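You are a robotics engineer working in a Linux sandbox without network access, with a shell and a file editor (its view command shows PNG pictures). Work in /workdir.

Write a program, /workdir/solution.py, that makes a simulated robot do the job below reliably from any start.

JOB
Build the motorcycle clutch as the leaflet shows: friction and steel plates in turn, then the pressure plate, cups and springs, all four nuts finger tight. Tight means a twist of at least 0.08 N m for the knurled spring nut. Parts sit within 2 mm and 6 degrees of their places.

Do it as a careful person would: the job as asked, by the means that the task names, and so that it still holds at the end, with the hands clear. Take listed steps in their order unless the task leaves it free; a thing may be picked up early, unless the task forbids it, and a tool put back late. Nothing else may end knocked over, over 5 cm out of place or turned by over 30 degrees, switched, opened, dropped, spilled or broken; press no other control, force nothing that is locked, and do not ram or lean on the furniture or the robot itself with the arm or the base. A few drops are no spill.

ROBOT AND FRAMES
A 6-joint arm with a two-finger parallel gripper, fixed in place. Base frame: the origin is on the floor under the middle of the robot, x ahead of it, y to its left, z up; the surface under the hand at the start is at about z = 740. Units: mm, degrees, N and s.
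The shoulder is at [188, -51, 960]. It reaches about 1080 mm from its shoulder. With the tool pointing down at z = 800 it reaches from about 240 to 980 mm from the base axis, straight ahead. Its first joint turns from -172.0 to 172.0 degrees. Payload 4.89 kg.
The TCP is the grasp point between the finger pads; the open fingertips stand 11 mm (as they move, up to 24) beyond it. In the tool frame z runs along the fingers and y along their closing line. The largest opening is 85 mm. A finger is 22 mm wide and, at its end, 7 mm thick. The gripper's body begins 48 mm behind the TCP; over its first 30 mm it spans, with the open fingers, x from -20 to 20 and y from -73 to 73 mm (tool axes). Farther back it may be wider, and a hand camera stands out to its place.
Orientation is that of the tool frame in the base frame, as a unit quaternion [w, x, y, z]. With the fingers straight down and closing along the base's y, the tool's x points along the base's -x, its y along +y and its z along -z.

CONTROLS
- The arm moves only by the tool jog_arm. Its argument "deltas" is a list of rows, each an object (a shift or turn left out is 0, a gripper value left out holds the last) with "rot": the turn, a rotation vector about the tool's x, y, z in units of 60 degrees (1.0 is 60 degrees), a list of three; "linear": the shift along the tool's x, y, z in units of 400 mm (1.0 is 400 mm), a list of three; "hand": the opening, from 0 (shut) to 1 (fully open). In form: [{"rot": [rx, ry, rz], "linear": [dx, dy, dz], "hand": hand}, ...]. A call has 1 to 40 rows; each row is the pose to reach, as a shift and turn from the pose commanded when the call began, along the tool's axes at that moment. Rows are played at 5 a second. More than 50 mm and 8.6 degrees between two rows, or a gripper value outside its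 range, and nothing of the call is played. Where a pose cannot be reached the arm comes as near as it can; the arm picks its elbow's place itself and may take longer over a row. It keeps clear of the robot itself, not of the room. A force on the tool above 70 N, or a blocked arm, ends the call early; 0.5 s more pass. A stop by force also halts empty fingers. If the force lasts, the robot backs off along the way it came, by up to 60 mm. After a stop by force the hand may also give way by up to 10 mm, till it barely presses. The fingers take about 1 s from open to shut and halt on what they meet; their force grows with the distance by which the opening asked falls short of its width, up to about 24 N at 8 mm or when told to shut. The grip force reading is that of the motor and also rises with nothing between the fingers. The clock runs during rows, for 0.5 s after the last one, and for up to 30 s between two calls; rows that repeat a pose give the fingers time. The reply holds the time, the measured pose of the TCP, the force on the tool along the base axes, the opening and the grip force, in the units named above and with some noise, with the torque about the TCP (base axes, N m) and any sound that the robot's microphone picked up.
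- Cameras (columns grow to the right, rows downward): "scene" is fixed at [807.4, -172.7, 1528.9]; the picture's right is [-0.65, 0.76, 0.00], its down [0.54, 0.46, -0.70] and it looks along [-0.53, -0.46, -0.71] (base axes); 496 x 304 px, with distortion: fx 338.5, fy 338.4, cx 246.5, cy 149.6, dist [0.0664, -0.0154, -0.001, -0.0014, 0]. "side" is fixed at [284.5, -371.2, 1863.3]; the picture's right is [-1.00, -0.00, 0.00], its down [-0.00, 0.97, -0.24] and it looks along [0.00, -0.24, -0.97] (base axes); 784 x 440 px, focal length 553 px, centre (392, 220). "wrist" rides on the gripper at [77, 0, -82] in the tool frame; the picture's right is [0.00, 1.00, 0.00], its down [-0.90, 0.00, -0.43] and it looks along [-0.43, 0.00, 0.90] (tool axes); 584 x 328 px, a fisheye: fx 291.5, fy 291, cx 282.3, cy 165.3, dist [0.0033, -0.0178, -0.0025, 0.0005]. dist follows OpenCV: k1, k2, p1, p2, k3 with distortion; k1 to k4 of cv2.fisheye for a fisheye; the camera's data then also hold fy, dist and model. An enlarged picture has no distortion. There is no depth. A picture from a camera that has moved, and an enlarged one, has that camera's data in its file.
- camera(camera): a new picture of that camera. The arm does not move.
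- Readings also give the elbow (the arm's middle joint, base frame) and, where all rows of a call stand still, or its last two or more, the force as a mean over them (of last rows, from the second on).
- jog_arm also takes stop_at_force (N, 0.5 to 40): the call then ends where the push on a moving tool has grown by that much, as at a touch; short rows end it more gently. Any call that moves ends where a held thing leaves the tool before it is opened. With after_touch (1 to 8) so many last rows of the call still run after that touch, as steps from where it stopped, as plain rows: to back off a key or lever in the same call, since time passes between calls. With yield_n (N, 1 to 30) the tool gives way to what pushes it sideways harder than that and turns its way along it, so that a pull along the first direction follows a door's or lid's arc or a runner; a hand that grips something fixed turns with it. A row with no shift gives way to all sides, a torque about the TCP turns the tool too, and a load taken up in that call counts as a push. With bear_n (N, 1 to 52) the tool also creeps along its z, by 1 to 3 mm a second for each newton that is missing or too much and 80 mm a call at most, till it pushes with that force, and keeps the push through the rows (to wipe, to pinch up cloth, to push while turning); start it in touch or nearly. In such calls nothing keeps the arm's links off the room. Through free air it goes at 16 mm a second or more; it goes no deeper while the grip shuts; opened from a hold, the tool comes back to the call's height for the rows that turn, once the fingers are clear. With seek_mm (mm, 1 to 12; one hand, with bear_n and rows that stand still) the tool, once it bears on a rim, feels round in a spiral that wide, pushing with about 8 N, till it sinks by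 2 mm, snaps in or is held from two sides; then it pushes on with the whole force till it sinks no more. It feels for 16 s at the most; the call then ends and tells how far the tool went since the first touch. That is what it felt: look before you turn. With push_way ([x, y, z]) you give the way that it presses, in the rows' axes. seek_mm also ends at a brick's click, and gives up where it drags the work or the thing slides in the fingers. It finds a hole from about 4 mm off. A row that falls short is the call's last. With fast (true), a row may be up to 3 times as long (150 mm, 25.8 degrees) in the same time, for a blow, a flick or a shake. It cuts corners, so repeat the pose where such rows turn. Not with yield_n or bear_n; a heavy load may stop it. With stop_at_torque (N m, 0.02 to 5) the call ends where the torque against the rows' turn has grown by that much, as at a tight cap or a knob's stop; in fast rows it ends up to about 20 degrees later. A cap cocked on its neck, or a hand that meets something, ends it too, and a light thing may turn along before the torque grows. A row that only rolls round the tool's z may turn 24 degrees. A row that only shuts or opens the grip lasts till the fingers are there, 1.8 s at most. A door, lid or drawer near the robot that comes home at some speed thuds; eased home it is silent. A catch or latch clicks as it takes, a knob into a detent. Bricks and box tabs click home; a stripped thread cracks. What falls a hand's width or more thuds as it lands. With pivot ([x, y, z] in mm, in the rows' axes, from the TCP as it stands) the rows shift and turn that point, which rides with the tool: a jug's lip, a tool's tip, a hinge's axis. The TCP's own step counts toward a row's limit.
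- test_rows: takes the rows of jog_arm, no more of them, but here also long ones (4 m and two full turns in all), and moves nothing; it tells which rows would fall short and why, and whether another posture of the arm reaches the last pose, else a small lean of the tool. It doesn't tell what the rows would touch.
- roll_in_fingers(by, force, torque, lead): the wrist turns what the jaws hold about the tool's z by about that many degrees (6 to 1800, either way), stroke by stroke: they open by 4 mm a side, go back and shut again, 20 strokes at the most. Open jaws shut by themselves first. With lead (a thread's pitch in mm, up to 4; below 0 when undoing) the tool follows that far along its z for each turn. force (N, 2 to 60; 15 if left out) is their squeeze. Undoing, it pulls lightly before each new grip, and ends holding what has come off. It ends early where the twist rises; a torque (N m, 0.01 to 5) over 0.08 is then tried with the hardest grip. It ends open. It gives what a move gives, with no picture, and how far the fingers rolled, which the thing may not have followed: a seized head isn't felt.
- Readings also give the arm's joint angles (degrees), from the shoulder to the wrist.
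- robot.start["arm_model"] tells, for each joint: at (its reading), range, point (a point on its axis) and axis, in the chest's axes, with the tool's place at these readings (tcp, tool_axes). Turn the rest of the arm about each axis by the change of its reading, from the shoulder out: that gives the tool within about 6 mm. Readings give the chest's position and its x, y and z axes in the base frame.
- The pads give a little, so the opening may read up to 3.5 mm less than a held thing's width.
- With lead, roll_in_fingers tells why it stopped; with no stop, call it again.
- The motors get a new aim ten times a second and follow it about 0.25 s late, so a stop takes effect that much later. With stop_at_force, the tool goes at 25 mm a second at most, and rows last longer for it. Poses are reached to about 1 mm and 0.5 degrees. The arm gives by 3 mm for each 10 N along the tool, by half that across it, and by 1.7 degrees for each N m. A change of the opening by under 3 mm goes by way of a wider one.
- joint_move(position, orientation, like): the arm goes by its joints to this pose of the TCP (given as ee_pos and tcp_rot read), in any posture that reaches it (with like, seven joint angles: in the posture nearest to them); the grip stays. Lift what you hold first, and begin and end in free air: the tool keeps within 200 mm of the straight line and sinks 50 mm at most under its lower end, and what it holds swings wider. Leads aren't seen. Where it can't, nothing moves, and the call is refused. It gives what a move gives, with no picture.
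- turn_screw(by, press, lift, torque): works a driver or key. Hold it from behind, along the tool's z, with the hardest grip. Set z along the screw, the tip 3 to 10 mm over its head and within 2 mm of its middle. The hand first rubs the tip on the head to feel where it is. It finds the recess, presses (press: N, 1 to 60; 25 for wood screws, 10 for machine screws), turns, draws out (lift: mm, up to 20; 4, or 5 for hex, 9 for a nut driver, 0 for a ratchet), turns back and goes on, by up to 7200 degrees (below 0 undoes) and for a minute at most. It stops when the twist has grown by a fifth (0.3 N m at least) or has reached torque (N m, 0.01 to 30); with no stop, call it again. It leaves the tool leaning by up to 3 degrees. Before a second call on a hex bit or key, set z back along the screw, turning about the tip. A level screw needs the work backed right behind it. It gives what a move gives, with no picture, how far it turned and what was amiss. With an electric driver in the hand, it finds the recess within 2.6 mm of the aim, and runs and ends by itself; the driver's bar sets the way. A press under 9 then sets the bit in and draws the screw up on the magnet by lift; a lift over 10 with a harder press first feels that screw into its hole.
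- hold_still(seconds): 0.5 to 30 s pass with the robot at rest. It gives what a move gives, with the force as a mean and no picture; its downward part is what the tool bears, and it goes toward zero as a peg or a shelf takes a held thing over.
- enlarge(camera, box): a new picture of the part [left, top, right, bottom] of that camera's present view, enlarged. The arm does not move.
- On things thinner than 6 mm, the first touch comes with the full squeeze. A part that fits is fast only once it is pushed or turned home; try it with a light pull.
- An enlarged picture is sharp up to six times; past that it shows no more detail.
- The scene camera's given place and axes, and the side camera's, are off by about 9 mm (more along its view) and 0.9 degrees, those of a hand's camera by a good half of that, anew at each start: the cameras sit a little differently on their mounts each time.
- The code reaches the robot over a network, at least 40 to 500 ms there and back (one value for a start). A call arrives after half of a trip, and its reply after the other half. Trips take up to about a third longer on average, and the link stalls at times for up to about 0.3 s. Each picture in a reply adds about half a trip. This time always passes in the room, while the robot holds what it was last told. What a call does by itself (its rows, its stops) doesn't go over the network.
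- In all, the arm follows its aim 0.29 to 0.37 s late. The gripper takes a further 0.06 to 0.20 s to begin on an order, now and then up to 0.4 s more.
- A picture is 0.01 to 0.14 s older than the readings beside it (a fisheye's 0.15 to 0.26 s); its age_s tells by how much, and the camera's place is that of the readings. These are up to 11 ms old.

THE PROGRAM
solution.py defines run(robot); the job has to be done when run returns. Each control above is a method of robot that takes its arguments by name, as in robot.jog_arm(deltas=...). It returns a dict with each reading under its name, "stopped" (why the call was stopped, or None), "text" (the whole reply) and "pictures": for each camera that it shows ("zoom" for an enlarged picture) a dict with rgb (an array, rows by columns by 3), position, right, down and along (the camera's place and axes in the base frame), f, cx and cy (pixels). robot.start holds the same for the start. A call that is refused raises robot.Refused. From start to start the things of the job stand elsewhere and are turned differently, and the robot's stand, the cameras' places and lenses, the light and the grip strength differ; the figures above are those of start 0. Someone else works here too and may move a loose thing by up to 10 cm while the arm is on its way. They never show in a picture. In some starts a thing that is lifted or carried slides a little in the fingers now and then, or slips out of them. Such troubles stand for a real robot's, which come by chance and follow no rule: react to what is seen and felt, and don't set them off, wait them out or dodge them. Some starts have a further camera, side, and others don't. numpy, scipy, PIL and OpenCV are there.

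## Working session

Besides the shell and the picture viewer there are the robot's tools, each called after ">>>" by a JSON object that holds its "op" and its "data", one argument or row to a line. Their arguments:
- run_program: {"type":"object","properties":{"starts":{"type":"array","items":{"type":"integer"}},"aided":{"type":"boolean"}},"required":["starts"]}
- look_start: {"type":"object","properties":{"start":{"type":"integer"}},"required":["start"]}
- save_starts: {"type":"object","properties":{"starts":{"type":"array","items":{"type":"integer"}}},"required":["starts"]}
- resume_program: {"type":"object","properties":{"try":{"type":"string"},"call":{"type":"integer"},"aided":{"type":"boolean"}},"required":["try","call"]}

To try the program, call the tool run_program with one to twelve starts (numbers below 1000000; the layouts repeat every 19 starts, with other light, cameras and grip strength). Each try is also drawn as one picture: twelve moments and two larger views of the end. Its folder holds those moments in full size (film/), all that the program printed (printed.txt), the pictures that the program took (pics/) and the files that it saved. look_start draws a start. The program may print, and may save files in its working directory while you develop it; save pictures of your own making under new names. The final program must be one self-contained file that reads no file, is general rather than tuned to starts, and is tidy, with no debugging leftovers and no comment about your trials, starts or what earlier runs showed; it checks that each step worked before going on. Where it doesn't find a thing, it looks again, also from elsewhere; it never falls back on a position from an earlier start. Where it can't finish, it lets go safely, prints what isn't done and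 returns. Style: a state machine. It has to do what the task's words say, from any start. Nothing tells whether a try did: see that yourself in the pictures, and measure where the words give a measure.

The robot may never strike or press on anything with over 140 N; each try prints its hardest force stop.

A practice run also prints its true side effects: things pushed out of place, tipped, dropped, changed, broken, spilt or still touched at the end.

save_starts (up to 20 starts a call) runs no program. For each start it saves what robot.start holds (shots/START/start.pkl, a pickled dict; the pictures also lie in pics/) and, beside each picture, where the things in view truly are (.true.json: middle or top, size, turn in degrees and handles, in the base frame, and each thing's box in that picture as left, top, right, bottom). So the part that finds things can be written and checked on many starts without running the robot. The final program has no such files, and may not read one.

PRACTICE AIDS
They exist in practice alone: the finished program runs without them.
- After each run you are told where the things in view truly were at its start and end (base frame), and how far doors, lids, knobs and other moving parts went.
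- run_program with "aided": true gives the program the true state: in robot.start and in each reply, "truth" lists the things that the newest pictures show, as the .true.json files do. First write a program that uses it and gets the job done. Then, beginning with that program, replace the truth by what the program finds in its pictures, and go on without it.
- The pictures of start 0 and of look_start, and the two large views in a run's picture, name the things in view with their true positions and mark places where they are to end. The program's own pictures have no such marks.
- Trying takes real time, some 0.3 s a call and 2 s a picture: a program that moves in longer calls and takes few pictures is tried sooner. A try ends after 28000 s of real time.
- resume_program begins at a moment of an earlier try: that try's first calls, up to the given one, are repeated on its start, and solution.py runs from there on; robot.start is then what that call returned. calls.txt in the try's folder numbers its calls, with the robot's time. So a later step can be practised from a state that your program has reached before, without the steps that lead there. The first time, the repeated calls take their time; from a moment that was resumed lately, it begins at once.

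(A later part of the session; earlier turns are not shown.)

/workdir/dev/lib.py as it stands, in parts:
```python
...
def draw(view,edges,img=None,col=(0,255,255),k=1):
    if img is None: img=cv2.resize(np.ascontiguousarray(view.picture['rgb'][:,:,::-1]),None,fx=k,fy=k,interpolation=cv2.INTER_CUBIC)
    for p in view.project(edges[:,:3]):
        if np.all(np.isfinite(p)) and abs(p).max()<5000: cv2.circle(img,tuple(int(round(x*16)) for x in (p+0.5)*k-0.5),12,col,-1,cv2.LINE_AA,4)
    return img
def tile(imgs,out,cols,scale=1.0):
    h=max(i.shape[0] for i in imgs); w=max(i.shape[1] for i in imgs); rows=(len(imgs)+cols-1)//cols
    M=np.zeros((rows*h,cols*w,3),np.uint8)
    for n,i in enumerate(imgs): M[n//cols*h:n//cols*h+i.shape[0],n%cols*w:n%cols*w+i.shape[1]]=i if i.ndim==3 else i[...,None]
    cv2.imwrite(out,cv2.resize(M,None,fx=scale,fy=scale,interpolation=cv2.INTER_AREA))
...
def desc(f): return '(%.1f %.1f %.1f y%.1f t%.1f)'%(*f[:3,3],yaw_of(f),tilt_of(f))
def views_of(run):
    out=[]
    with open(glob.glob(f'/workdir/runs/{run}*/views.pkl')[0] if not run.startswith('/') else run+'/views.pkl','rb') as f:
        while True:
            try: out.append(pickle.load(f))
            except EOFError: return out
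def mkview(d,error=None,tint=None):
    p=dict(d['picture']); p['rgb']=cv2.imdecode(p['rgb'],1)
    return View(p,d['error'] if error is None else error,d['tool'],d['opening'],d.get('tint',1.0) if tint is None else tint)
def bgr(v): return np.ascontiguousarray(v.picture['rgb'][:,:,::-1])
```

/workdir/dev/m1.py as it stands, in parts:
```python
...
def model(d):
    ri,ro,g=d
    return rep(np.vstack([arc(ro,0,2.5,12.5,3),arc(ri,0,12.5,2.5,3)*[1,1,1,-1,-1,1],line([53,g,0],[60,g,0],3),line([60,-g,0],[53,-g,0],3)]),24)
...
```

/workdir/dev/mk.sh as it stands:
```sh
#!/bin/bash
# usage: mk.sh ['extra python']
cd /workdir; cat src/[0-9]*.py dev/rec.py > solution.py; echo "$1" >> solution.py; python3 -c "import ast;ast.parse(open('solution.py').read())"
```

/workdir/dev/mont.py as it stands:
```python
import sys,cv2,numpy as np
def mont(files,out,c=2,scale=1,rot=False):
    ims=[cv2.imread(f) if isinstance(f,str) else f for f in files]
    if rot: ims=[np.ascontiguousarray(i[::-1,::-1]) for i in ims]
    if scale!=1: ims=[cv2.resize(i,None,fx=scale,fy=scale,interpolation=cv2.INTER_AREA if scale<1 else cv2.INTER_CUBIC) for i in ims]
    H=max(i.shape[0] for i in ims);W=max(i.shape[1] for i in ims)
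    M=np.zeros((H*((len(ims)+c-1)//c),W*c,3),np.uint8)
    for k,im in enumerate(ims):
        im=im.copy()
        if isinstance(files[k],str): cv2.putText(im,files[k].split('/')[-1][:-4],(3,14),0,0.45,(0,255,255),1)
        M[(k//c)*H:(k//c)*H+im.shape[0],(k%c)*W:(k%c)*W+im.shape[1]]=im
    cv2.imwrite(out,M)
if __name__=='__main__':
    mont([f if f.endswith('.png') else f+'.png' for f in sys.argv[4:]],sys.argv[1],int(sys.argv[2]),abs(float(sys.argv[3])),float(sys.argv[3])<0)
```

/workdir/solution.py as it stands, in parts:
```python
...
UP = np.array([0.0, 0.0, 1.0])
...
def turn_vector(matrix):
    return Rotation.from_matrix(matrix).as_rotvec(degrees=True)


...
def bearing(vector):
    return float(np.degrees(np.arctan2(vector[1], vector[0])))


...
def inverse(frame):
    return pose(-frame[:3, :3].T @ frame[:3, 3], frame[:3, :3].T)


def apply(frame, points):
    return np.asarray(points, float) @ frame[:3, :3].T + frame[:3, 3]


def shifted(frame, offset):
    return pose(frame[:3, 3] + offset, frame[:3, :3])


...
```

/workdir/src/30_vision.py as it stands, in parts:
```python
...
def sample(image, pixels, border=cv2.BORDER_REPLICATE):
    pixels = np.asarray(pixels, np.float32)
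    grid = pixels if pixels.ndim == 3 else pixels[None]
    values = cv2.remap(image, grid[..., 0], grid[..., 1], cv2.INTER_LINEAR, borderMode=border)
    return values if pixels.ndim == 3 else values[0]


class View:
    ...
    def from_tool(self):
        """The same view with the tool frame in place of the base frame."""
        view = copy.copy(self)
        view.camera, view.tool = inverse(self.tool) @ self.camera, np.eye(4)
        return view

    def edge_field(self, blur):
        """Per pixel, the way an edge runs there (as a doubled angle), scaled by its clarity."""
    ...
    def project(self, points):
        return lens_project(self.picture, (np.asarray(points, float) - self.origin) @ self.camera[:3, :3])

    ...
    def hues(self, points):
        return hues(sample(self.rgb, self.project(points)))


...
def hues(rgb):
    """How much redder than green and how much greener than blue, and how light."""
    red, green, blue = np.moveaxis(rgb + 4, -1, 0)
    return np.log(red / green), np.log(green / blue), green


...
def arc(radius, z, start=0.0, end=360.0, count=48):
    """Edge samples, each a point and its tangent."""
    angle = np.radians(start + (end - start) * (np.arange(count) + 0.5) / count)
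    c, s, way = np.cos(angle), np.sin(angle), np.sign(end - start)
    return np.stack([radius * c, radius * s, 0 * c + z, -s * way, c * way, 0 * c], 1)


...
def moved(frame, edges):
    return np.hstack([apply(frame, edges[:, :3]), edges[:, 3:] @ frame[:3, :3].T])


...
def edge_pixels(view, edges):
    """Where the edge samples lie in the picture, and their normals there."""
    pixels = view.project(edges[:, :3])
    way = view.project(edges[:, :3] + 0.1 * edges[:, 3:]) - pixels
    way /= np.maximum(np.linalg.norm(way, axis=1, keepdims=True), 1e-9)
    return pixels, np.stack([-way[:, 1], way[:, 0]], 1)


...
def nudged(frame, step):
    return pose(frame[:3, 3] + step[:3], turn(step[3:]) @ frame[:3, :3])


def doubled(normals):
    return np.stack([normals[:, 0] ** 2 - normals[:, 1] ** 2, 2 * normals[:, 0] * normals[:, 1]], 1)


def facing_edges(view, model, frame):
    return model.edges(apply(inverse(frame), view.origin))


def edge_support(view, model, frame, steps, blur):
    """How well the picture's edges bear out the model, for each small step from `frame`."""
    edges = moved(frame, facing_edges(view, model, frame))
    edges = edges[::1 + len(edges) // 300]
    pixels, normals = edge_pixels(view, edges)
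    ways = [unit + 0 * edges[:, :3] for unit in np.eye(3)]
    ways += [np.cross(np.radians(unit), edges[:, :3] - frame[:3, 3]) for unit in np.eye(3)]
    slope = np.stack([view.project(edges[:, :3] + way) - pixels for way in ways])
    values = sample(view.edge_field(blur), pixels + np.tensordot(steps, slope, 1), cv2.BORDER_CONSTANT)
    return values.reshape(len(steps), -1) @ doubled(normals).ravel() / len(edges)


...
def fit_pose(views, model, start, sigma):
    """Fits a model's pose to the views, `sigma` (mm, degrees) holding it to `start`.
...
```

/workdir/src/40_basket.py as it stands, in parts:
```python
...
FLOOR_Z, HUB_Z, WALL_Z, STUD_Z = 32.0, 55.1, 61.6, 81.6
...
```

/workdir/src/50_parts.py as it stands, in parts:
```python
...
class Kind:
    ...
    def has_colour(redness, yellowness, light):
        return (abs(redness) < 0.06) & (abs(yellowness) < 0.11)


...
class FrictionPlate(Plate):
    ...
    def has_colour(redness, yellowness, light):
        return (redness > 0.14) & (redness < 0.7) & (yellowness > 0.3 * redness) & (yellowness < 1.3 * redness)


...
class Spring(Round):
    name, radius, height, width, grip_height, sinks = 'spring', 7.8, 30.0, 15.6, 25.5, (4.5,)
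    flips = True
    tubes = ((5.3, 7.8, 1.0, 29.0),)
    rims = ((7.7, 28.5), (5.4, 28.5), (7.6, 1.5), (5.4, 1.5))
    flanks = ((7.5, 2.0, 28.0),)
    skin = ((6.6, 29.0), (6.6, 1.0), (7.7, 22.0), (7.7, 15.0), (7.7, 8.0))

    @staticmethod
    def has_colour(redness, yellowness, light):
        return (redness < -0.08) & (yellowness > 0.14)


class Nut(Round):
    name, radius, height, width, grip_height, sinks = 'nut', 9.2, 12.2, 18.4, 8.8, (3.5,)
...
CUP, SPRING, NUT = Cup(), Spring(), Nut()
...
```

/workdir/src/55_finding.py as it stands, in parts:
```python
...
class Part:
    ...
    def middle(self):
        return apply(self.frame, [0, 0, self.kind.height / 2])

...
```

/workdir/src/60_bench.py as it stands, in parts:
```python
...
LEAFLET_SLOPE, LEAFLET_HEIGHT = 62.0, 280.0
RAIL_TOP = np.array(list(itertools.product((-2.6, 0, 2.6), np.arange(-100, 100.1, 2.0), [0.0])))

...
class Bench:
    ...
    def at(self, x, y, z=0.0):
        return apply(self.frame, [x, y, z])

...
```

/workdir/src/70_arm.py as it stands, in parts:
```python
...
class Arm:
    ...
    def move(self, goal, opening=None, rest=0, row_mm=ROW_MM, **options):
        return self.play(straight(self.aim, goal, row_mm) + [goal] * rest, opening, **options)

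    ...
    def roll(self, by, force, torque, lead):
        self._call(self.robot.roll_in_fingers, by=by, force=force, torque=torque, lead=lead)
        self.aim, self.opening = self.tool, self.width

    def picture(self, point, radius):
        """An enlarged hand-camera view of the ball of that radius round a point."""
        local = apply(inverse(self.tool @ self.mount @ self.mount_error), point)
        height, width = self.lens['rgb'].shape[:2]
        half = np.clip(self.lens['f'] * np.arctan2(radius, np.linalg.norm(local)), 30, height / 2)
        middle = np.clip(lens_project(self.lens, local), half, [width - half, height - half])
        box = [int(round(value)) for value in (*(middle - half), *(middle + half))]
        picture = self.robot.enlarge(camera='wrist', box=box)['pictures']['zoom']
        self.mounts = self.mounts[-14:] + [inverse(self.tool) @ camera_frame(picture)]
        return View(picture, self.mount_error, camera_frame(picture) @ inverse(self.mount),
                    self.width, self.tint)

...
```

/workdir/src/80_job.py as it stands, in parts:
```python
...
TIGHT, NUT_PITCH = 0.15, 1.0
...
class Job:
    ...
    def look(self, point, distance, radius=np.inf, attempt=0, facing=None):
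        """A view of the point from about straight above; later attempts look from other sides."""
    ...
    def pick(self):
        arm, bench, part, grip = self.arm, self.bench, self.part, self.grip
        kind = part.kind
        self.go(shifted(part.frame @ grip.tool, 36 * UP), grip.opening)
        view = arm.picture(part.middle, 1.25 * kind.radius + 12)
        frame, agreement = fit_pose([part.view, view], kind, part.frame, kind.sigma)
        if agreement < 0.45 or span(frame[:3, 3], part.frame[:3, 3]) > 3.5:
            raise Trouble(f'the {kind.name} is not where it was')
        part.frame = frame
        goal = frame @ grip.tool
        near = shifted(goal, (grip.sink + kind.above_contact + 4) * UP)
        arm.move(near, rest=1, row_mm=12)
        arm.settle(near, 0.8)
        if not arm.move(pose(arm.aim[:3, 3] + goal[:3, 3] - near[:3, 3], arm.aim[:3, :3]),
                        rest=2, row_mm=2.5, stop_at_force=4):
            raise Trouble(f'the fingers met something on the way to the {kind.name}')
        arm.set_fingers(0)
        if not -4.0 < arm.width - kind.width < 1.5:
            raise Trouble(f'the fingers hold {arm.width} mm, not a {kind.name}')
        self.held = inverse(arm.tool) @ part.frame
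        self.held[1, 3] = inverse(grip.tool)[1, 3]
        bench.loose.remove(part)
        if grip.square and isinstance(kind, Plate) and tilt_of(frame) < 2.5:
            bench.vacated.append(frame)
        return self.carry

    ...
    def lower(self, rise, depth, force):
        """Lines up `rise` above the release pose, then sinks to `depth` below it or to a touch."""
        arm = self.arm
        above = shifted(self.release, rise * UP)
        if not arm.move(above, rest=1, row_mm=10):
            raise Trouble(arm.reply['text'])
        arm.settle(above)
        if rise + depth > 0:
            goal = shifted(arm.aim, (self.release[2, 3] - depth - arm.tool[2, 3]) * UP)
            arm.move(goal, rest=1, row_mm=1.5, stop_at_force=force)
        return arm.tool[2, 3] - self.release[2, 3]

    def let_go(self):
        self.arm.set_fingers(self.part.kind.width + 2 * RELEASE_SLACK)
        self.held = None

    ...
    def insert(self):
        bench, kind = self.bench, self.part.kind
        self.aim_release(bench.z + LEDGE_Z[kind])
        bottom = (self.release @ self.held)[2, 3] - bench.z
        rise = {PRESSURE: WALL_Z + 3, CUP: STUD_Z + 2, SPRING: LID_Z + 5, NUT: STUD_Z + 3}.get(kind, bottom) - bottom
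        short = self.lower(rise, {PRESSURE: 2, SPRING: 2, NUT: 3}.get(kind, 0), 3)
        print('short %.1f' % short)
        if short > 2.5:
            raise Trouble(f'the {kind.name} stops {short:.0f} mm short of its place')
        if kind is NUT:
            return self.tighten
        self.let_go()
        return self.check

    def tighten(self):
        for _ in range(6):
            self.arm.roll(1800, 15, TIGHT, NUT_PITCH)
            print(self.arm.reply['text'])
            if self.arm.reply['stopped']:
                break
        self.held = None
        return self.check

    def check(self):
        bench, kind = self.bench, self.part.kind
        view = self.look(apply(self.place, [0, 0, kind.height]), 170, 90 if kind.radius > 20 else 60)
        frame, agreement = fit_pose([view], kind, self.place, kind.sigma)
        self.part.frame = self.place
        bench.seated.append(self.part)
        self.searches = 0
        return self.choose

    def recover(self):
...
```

View /workdir/v/a.png

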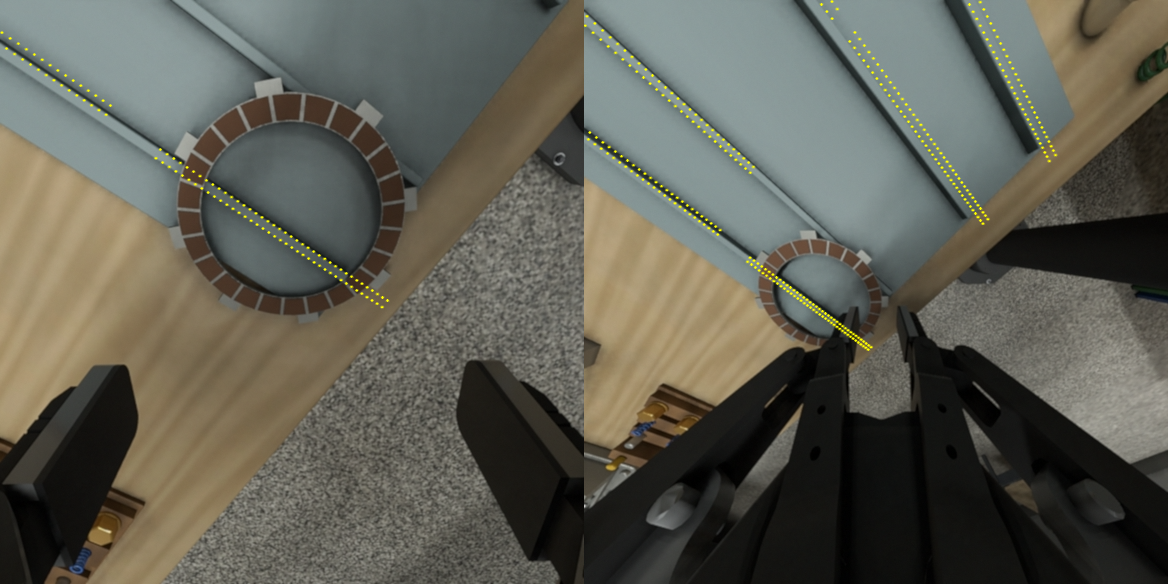

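```bash
cd /workdir && python3 - <<'E'
def sub(p,a,b,n=1):
    s=open(p).read(); assert s.count(a)>=1,(p,a); open(p,'w').write(s.replace(a,b))
sub('src/70_arm.py',"""        box = [int(round""","""        aside = np.sqrt(max(self.lens['f'] ** 2 - (abs(middle[1] - self.lens['cy']) + half) ** 2, half ** 2)) - half
        middle[0] = np.clip(middle[0], self.lens['cx'] - aside, self.lens['cx'] + aside)
        box = [int(round""")
sub('src/80_job.py',"1.25 * kind.radius + 12","kind.radius + 14")
sub('src/80_job.py',"""        if rise + depth > 0:
            goal = shifted(arm.aim, (self.release[2, 3] - depth - arm.tool[2, 3]) * UP)
            arm.move(goal, rest=1, row_mm=1.5, stop_at_force=force)
""","""        goal = shifted(arm.aim, (self.release[2, 3] - depth - arm.tool[2, 3]) * UP)
        for _ in range(4 if rise + depth > 0 else 0):
            done = arm.move(goal, rest=1, row_mm=1.5, stop_at_force=force)
            print('   lower', done, arm.tool[:3, 3] - self.release[:3, 3], arm.force)
            if done or arm.force[2] > 2.5:
                break
""")
sub('src/80_job.py',"""        view = self.look(apply(self.place, [0, 0, kind.height]), 170, 90 if kind.radius > 20 else 60)
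        frame, agreement = fit_pose([view], kind, self.place, kind.sigma)
        self.part.frame = self.place
        bench.seated.append(self.part)
""","""        self.part.frame = self.place
        bench.seated.append(self.part)
        view = self.look(bench.at(0, 0, WALL_Z), 170, 80 if kind.radius > 20 else 55)
        frame, agreement = fit_pose([view], kind, self.place, kind.sigma)
""")
sub('src/80_job.py',"""            self.arm.roll(1800, 15, TIGHT, NUT_PITCH)
            print(self.arm.reply['text'])
            if self.arm.reply['stopped']:
                break
""","""            self.arm.roll(1800, 15, TIGHT, NUT_PITCH)
            print({k: v for k, v in self.arm.reply.items() if k not in ('pictures', 'truth', 'text')}, self.arm.reply['text'].splitlines()[-2:])
            self.arm.picture(apply(self.arm.tool, [0, 0, 20]), 30)
            if self.arm.reply['stopped']:
                break
""")
sub('src/80_job.py',".get(kind, 0), 3)",".get(kind, 0), 4)")
sub('src/60_bench.py',"RAIL_TOP = np.array(list(itertools.product((-2.6, 0, 2.6), np.arange(-100, 100.1, 2.0), [0.0])))","RAIL_TOP = np.array(list(itertools.product((-3.5, 0, 3.5), np.arange(-260, 260.1, 2.5), [0.0])))")
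E
grep -n "c18[0-9]" runs/011_start13/printed.txt; dev/mk.sh "_RESUME=('011_start13',181,None)
_STOP=lambda J,n: n=='choose' and len(J.bench.seated)>=17"
```

```text
86:[c181 t353] check 
88:[c184 t356] inspect #8 cup (-37.0 86.9 0.0 y-45.0 t0.1)
89:[c186 t359] pick lean 0 sq 1 open 38.0 sink 4.0
```

>>> {"op": "resume_program", "data": {
  "try": "011_start13",
  "call": 181,
  "aided": true
}}

```text
start 13: the program ran to its end; ended at 563 s after 120 calls; force stops 0; side effects: cl spring1 is still touched; picture: runs/012_start13/film.png
truly, at the start (base frame, mm): friction plate middle [617.0, -128.0, 755.0], turned -135.0 degrees; steel clutch plate middle [348.0, -397.0, 754.0], turned -132.0 degrees; friction plate middle [737.0, -249.0, 755.0], turned -139.0 degrees; steel clutch plate middle [468.0, -517.0, 754.0], turned -137.0 degrees; friction plate middle [741.0, 19.0, 753.0], turned -136.0 degrees; steel clutch plate middle [234.0, -510.0, 754.0], turned -136.0 degrees; friction plate middle [857.0, -128.0, 755.0], turned -138.0 degrees; pressure plate middle [349.0, -638.0, 764.0], turned -161.0 degrees; spring cup middle [510.0, -343.0, 750.0], turned 120.0 degrees; clutch spring middle [443.0, -216.0, 755.0], turned -137.0 degrees; spring cup middle [458.0, -316.0, 750.0], turned -128.0 degrees; clutch spring middle [516.0, -262.0, 755.0], turned 174.0 degrees; spring cup middle [522.0, -183.0, 750.0], turned 43.0 degrees; clutch spring middle [356.0, -262.0, 755.0], turned -56.0 degrees; spring cup middle [665.0, -464.0, 750.0], turned -71.0 degrees; clutch spring middle [470.0, -156.0, 755.0], turned -10.0 degrees
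truly, at the end (base frame, mm): friction plate middle [598.0, -378.0, 780.0], turned -135.0 degrees; steel clutch plate middle [598.0, -378.0, 784.0], turned -135.0 degrees; friction plate middle [598.0, -378.0, 774.0], turned -135.0 degrees; steel clutch plate middle [598.0, -379.0, 777.0], turned -135.0 degrees; friction plate middle [598.0, -378.0, 793.0], turned 180.0 degrees; steel clutch plate middle [598.0, -378.0, 790.0], turned -134.0 degrees; friction plate middle [598.0, -378.0, 787.0], turned -135.0 degrees; pressure plate middle [597.0, -377.0, 806.0], turned -135.0 degrees; spring cup middle [566.0, -377.0, 791.0], turned 118.0 degrees; clutch spring middle [443.0, -216.0, 755.0], turned -137.0 degrees; spring cup middle [629.0, -378.0, 791.0], turned -116.0 degrees; clutch spring middle [597.0, -347.0, 806.0], turned 159.0 degrees; spring cup middle [597.0, -346.0, 791.0], turned 19.0 degrees; clutch spring middle [356.0, -262.0, 755.0], turned -56.0 degrees; spring cup middle [598.0, -409.0, 791.0], turned -99.0 degrees; clutch spring middle [470.0, -156.0, 755.0], turned -10.0 degrees
v2 d [ 0.11  0.13 -0.12] [ 0.  -0.1  0. ] a0.91
[c195 t371] carry 
    fit see_held v3 d [-0.49  0.17  0.34] [-0.3  0.1 -0. ] a0.72
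[c199 t376] insert 
   lower True [-0.39  0.4   0.13] [-0.2  0.8 -0.3]
short 0.1
[c205 t391] check 
    fit check v4 d [-0.76  0.09  0.11] [-0.1  0.3 -0. ] a0.79
[c208 t394] inspect #9 cup (-55.3 142.7 0.0 y-45.0 t0.1)
[c210 t397] pick lean 0 sq 1 open 38.0 sink 4.0
    fit pick v6 d [-0.09  0.12 -0.39] [ 0.1 -0.1 -0. ] a0.90
[c216 t409] carry 
    fit see_held v7 d [-0.15  0.21  0.08] [-0.2  0.1 -0. ] a0.79
[c220 t415] insert 
   lower True [ 0.63 -0.22 -0.22] [ 0.6 -0.2  0.1]
short -0.2
[c227 t431] check 
    fit check v8 d [ 0.16 -0.35  0.1 ] [-0.1 -0.1  0. ] a0.71
[c230 t434] inspect #10 cup (85.1 191.7 0.0 y-45.0 t0.0)
[c232 t437] pick lean 0 sq 1 open 38.0 sink 4.0
    fit pick v10 d [0.03 0.09 0.03] [ 0.4 -0.1  0. ] a0.00
pick: the cup is not where it was
[c234 t441] recover 
[c235 t443] inspect #10 cup (-13.7 -107.4 -0.0 y-45.0 t0.0)
[c238 t448] pick lean 0 sq 1 open 38.0 sink 4.0
    fit pick v12 d [ 0.14  0.19 -0.41] [-0.3 -0.1 -0. ] a0.87
[c244 t460] carry 
    fit see_held v13 d [0.07 0.18 0.14] [-0.2  0.2  0. ] a0.84
[c248 t465] insert 
   lower False [ 0.    0.35 11.69] [0.1 0.2 0. ]
   lower False [ 0.    0.25 11.69] [-0.1 -0.2  1.4]
   lower True [ 0.7  -0.85  1.09] [-0.6 -0.8 -1.1]
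short 1.1
[c257 t484] check 
    fit check v14 d [ 0.58 -0.34  0.2 ] [-0.1  0.  -0. ] a0.69
[c260 t487] inspect #11 cup (84.5 191.8 0.0 y-45.0 t0.2)
[c262 t490] inspect #11 cup (60.0 126.1 -0.0 y-45.0 t0.0)
[c264 t494] pick lean 0 sq 1 open 38.0 sink 4.0
    fit pick v17 d [ 0.11 -0.27 -0.21] [ 0.  -0.1 -0. ] a0.87
[c269 t506] carry 
    fit see_held v18 d [-0.39  0.25  0.38] [-0.6 -0.1  0. ] a0.83
[c273 t512] insert 
   lower True [-0.59 -0.2  -0.52] [-0.4  0.  -0.3]
short -0.5
[c278 t525] check 
    fit check v19 d [-0.91 -0.21  0.13] [-0.2  0.  -0. ] a0.79
[c281 t528] inspect #12 spring (25.1 140.1 0.0 y-45.0 t0.0)
[c283 t531] pick lean 0 sq 1 open 27.6 sink 4.5
    fit pick v21 d [-0.24 -0.22 -0.43] [-0.2  0.2 -0. ] a0.77
[c288 t541] carry 
    fit see_held v22 d [-1.5   0.11  0.27] [ 0.4 -9.4 -0. ] a0.85
[c292 t547] insert 
   lower False [-0.4   0.82  8.58] [-0.1  1.6 -0.7]
   lower False [-0.4   0.82  8.38] [0.5 2.9 0.1]
   lower False [-0.5   0.92  8.08] [1.1 2.8 0.9]
   lower False [-0.7   1.12  7.98] [1.4 2.8 1.6]
short 8.0
insert: the spring stops 8 mm short of its place
[c301 t563] recover 
END t563 seated 12 troubles 3
```

```bash
cd /workdir/dev && cat > t13.py <<'E'
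from lib import *
D=views_of('012_start13')
ims=[]
for n in (21,22):
    d=D[n]; v=mkview(d); im=bgr(v).copy()
    f=d['state']['part']['frame'] if n==21 else v.tool@d['state']['job']['held']
    ims.append(im.copy())
    g,a=fit_pose([v.from_tool()],SPRING,inverse(v.tool)@f,[1.5,1,1.5,3,4,2]); g=v.tool@g
    draw(v,moved(f,facing_edges(v,SPRING,f)),im); draw(v,moved(g,facing_edges(v,SPRING,g)),im,(255,0,255)); ims.append(im)
    print([ (t['centre'],t['tilt']) for t in d['truth'] if 'spring' in t['name'] and 'cup' not in t['name']], desc(g), v.tool[:3,3])
tile(ims,'../v/a.png',2)
E
python3 t13.py
```

```text
[([443.0, -216.0, 755.0], 0), ([516.0, -262.0, 755.0], 0), ([356.0, -262.0, 755.0], 0), ([470.0, -156.0, 755.0], 0)] (516.9 -262.4 737.9 y-0.0 t0.6) [ 517.47 -261.59  821.44]
[([443.0, -216.0, 755.0], 0), ([599.0, -348.0, 852.0], 0), ([356.0, -262.0, 755.0], 0), ([470.0, -156.0, 755.0], 0)] (599.2 -348.7 835.7 y-0.1 t9.2) [ 598.58 -348.35  881.86]
```

View /workdir/v/a.png

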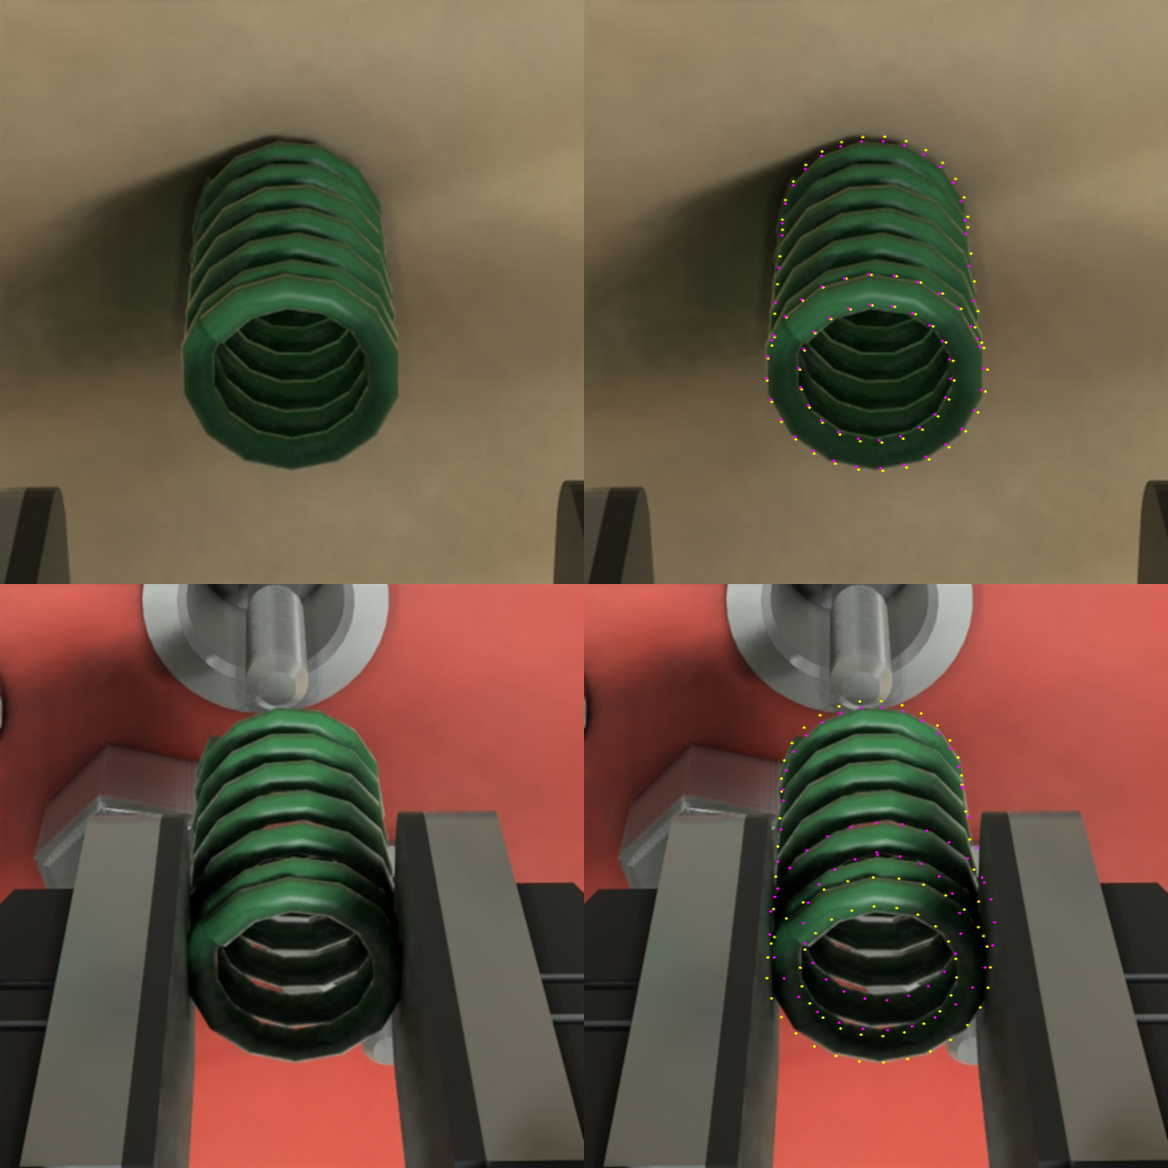

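```bash
cd /workdir && python3 - <<'E'
def sub(p,a,b,n=1):
    s=open(p).read(); assert s.count(a)>=1,(p,a); open(p,'w').write(s.replace(a,b))
sub('src/30_vision.py','''def edge_support(view, model, frame, steps, blur):
    """How well the picture's edges bear out the model, for each small step from `frame`."""
    edges = moved(frame, facing_edges(view, model, frame))
    edges = edges[::1 + len(edges) // 300]
    pixels, normals = edge_pixels(view, edges)
    ways = [unit + 0 * edges[:, :3] for unit in np.eye(3)]
    ways += [np.cross(np.radians(unit), edges[:, :3] - frame[:3, 3]) for unit in np.eye(3)]
    slope = np.stack([view.project(edges[:, :3] + way) - pixels for way in ways])
    values = sample(view.edge_field(blur), pixels + np.tensordot(steps, slope, 1), cv2.BORDER_CONSTANT)
    return values.reshape(len(steps), -1) @ doubled(normals).ravel() / len(edges)
''','''def stepped_pixels(view, points, frame, steps):
    """Where points that ride on `frame` show after each of these small steps."""
    pixels = view.project(points)
    ways = [unit + 0 * points for unit in np.eye(3)]
    ways += [np.cross(np.radians(unit), points - frame[:3, 3]) for unit in np.eye(3)]
    return pixels + np.tensordot(steps, np.stack([view.project(points + way) - pixels for way in ways]), 1)


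def edge_support(view, model, frame, steps, blur):
    """How well the picture bears out the model, for each small step from `frame`."""
    edges = moved(frame, facing_edges(view, model, frame))
    edges = edges[::1 + len(edges) // 300]
    values = sample(view.edge_field(blur), stepped_pixels(view, edges[:, :3], frame, steps), cv2.BORDER_CONSTANT)
    support = values.reshape(len(steps), -1) @ doubled(edge_pixels(view, edges)[1]).ravel() / len(edges)
    if hasattr(model, 'halo'):
        halo = apply(frame, model.halo(apply(inverse(frame), view.origin)))
        support -= model.has_colour(*hues(sample(view.rgb, stepped_pixels(view, halo, frame, steps)))).mean(1)
    return support
''')
sub('src/50_parts.py','''    skin = ((6.6, 29.0), (6.6, 1.0), (7.7, 22.0), (7.7, 15.0), (7.7, 8.0))
''','''    skin = ((6.6, 29.0), (6.6, 1.0), (7.7, 22.0), (7.7, 15.0), (7.7, 8.0))

    def halo(self, eye):
        """Points just outside the outline. No coil shows there, which tells an end from the coils next to it."""
        side = bearing(eye)
        near, far = (0.0, self.height) if eye[2] > self.height / 2 else (self.height, 0.0)
        return np.vstack([arc(8.2, near, side - 70, side + 70, 12), arc(8.2, far, side + 110, side + 250, 12)])[:, :3]
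''')
E
cd dev && cat > t14.py <<'E'
from lib import *
D=views_of('012_start13')
rng=np.random.default_rng(0)
d=D[22]; v=mkview(d).from_tool(); h=d['state']['job']['held']
for k in range(12):
    st=nudged(h,rng.normal(0,1,6)*[1.5,0.3,1.5,0.5,4,0]*(k>0))
    g,a=fit_pose([v],SPRING,st,[1.5,1,1.5,3,4,2])
    print((st[:3,3]-h[:3,3]),turn_vector(st[:3,:3]@h[:3,:3].T),'->',g[:3,3]-h[:3,3],turn_vector(g[:3,:3]@h[:3,:3].T),round(a,2))
E
python3 t14.py; cd ..; grep "c288\|c292\|c281" runs/012_start13/printed.txt; head -3 runs/012_start13/calls.txt; tail -2 runs/012_start13/calls.txt; ls runs/012_start13
```

```text
[0. 0. 0.] [0. 0. 0.] -> [-0.49  0.02 -0.59] [ 0.16 -1.06  0.  ] 0.86
[ 1.96  0.28 -1.06] [-0.63 -2.49  0.  ] -> [ 0.03 -0.   -1.68] [ 0.19 -1.36  0.  ] 0.78
[-3.49 -0.07 -1.87] [-0.37 -2.18 -0.  ] -> [-0.46  0.03 -0.81] [ 0.16 -1.32  0.  ] 0.93
[ 0.62  0.31 -0.19] [ 0.68 -2.66 -0.  ] -> [-0.33  0.01 -0.94] [ 0.2 -1.2 -0. ] 0.93
[ 1.36  0.03 -1.12] [-0.46 -1.83  0.  ] -> [-0.03  0.03 -1.59] [-0.05 -1.56  0.  ] 0.86
[-1.51 -0.06 -0.24] [ 0.27  0.86 -0.  ] -> [-0.64  0.03 -0.32] [ 0.15 -1.04 -0.  ] 0.88
[-0.98 -0.04  1.18] [ 0.75 -5.04 -0.  ] -> [-1.02  0.07  0.44] [-0.2  -1.22  0.  ] 0.86
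[2.02 0.23 0.4 ] [-0.16  5.83  0.  ] -> [-0.35  0.01 -0.75] [ 0.22 -0.95 -0.  ] 0.88
[2.7  0.39 0.54] [-0.6  -0.02 -0.  ] -> [-0.23  0.   -1.06] [ 0.14 -1.24  0.  ] 0.9
[-1.93  0.12  0.64] [ 0.35 -4.74 -0.  ] -> [-0.87  0.05  0.14] [ 0.03 -1.13  0.  ] 0.84
[-0.65 -0.35  2.61] [-0.25  1.32 -0.  ] -> [-1.28  0.07  1.09] [-0.04 -0.7  -0.  ] 0.77
[2.38 0.4  0.95] [-1.1   0.21 -0.  ] -> [-0.39  0.01 -0.73] [ 0.11 -1.16 -0.  ] 0.86
[c281 t528] inspect #12 spring (25.1 140.1 0.0 y-45.0 t0.0)
[c288 t541] carry 
[c292 t547] insert 
1 0.3 s camera
2 4.6 s jog_arm
3 5.0 s enlarge
300 561.2 s jog_arm
301 562.8 s jog_arm
calls.txt
film
film.png
lens.ok
pics
printed.txt
solution.py
states.pkl
trace.txt
views.pkl
```

```bash
cd /workdir && dev/mk.sh "_RESUME=('012_start13',288,None)
_STOP=lambda J,n: n=='choose' and len(J.bench.seated)>=17"
```

```text
(no output)
```

>>> {"op": "resume_program", "data": {
  "try": "012_start13",
  "call": 288,
  "aided": true
}}

```text
start 13: the program ran to its end; ended at 546 s after 4 calls; force stops 0; side effects: none; picture: runs/013_start13/film.png
truly, at the start (base frame, mm): friction plate middle [617.0, -128.0, 755.0], turned -135.0 degrees; steel clutch plate middle [348.0, -397.0, 754.0], turned -132.0 degrees; friction plate middle [737.0, -249.0, 755.0], turned -139.0 degrees; steel clutch plate middle [468.0, -517.0, 754.0], turned -137.0 degrees; friction plate middle [741.0, 19.0, 753.0], turned -136.0 degrees; steel clutch plate middle [234.0, -510.0, 754.0], turned -136.0 degrees; friction plate middle [857.0, -128.0, 755.0], turned -138.0 degrees; pressure plate middle [349.0, -638.0, 764.0], turned -161.0 degrees; spring cup middle [510.0, -343.0, 750.0], turned 120.0 degrees; clutch spring middle [443.0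, -216.0, 755.0], turned -137.0 degrees; spring cup middle [458.0, -316.0, 750.0], turned -128.0 degrees; clutch spring middle [516.0, -262.0, 755.0], turned 174.0 degrees; spring cup middle [522.0, -183.0, 750.0], turned 43.0 degrees; clutch spring middle [356.0, -262.0, 755.0], turned -56.0 degrees; spring cup middle [665.0, -464.0, 750.0], turned -71.0 degrees; clutch spring middle [470.0, -156.0, 755.0], turned -10.0 degrees
truly, at the end (base frame, mm): friction plate middle [598.0, -378.0, 780.0], turned -135.0 degrees; friction plate middle [598.0, -378.0, 774.0], turned -135.0 degrees; friction plate middle [598.0, -378.0, 793.0], turned 180.0 degrees; friction plate middle [598.0, -378.0, 787.0], turned -135.0 degrees; pressure plate middle [598.0, -378.0, 806.0], turned -135.0 degrees; spring cup middle [568.0, -376.0, 803.0], turned 121.0 degrees; clutch spring middle [443.0, -216.0, 755.0], turned -137.0 degrees; spring cup middle [458.0, -316.0, 750.0], turned -128.0 degrees; clutch spring middle [516.0, -262.0, 755.0], turned 174.0 degrees; spring cup middle [522.0, -183.0, 750.0], turned 43.0 degrees; clutch spring middle [356.0, -262.0, 755.0], turned -56.0 degrees; spring cup middle [665.0, -464.0, 750.0], turned -71.0 degrees; clutch spring middle [470.0, -156.0, 755.0], turned -10.0 degrees; knurled spring nut middle [588.0, -257.0, 746.0], turned 78.0 degrees; knurled spring nut middle [487.0, -392.0, 746.0], turned -10.0 degrees; knurled spring nut middle [254.0, -350.0, 746.0], turned -177.0 degrees
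[c288 t540] carry 
    fit see_held v0 d [2.49 1.7  1.33] [ 4.7 -8.1  0.1] a0.36
carry: the spring does not show in the fingers
[c292 t546] recover 
END t546 seated 12 troubles 3
```

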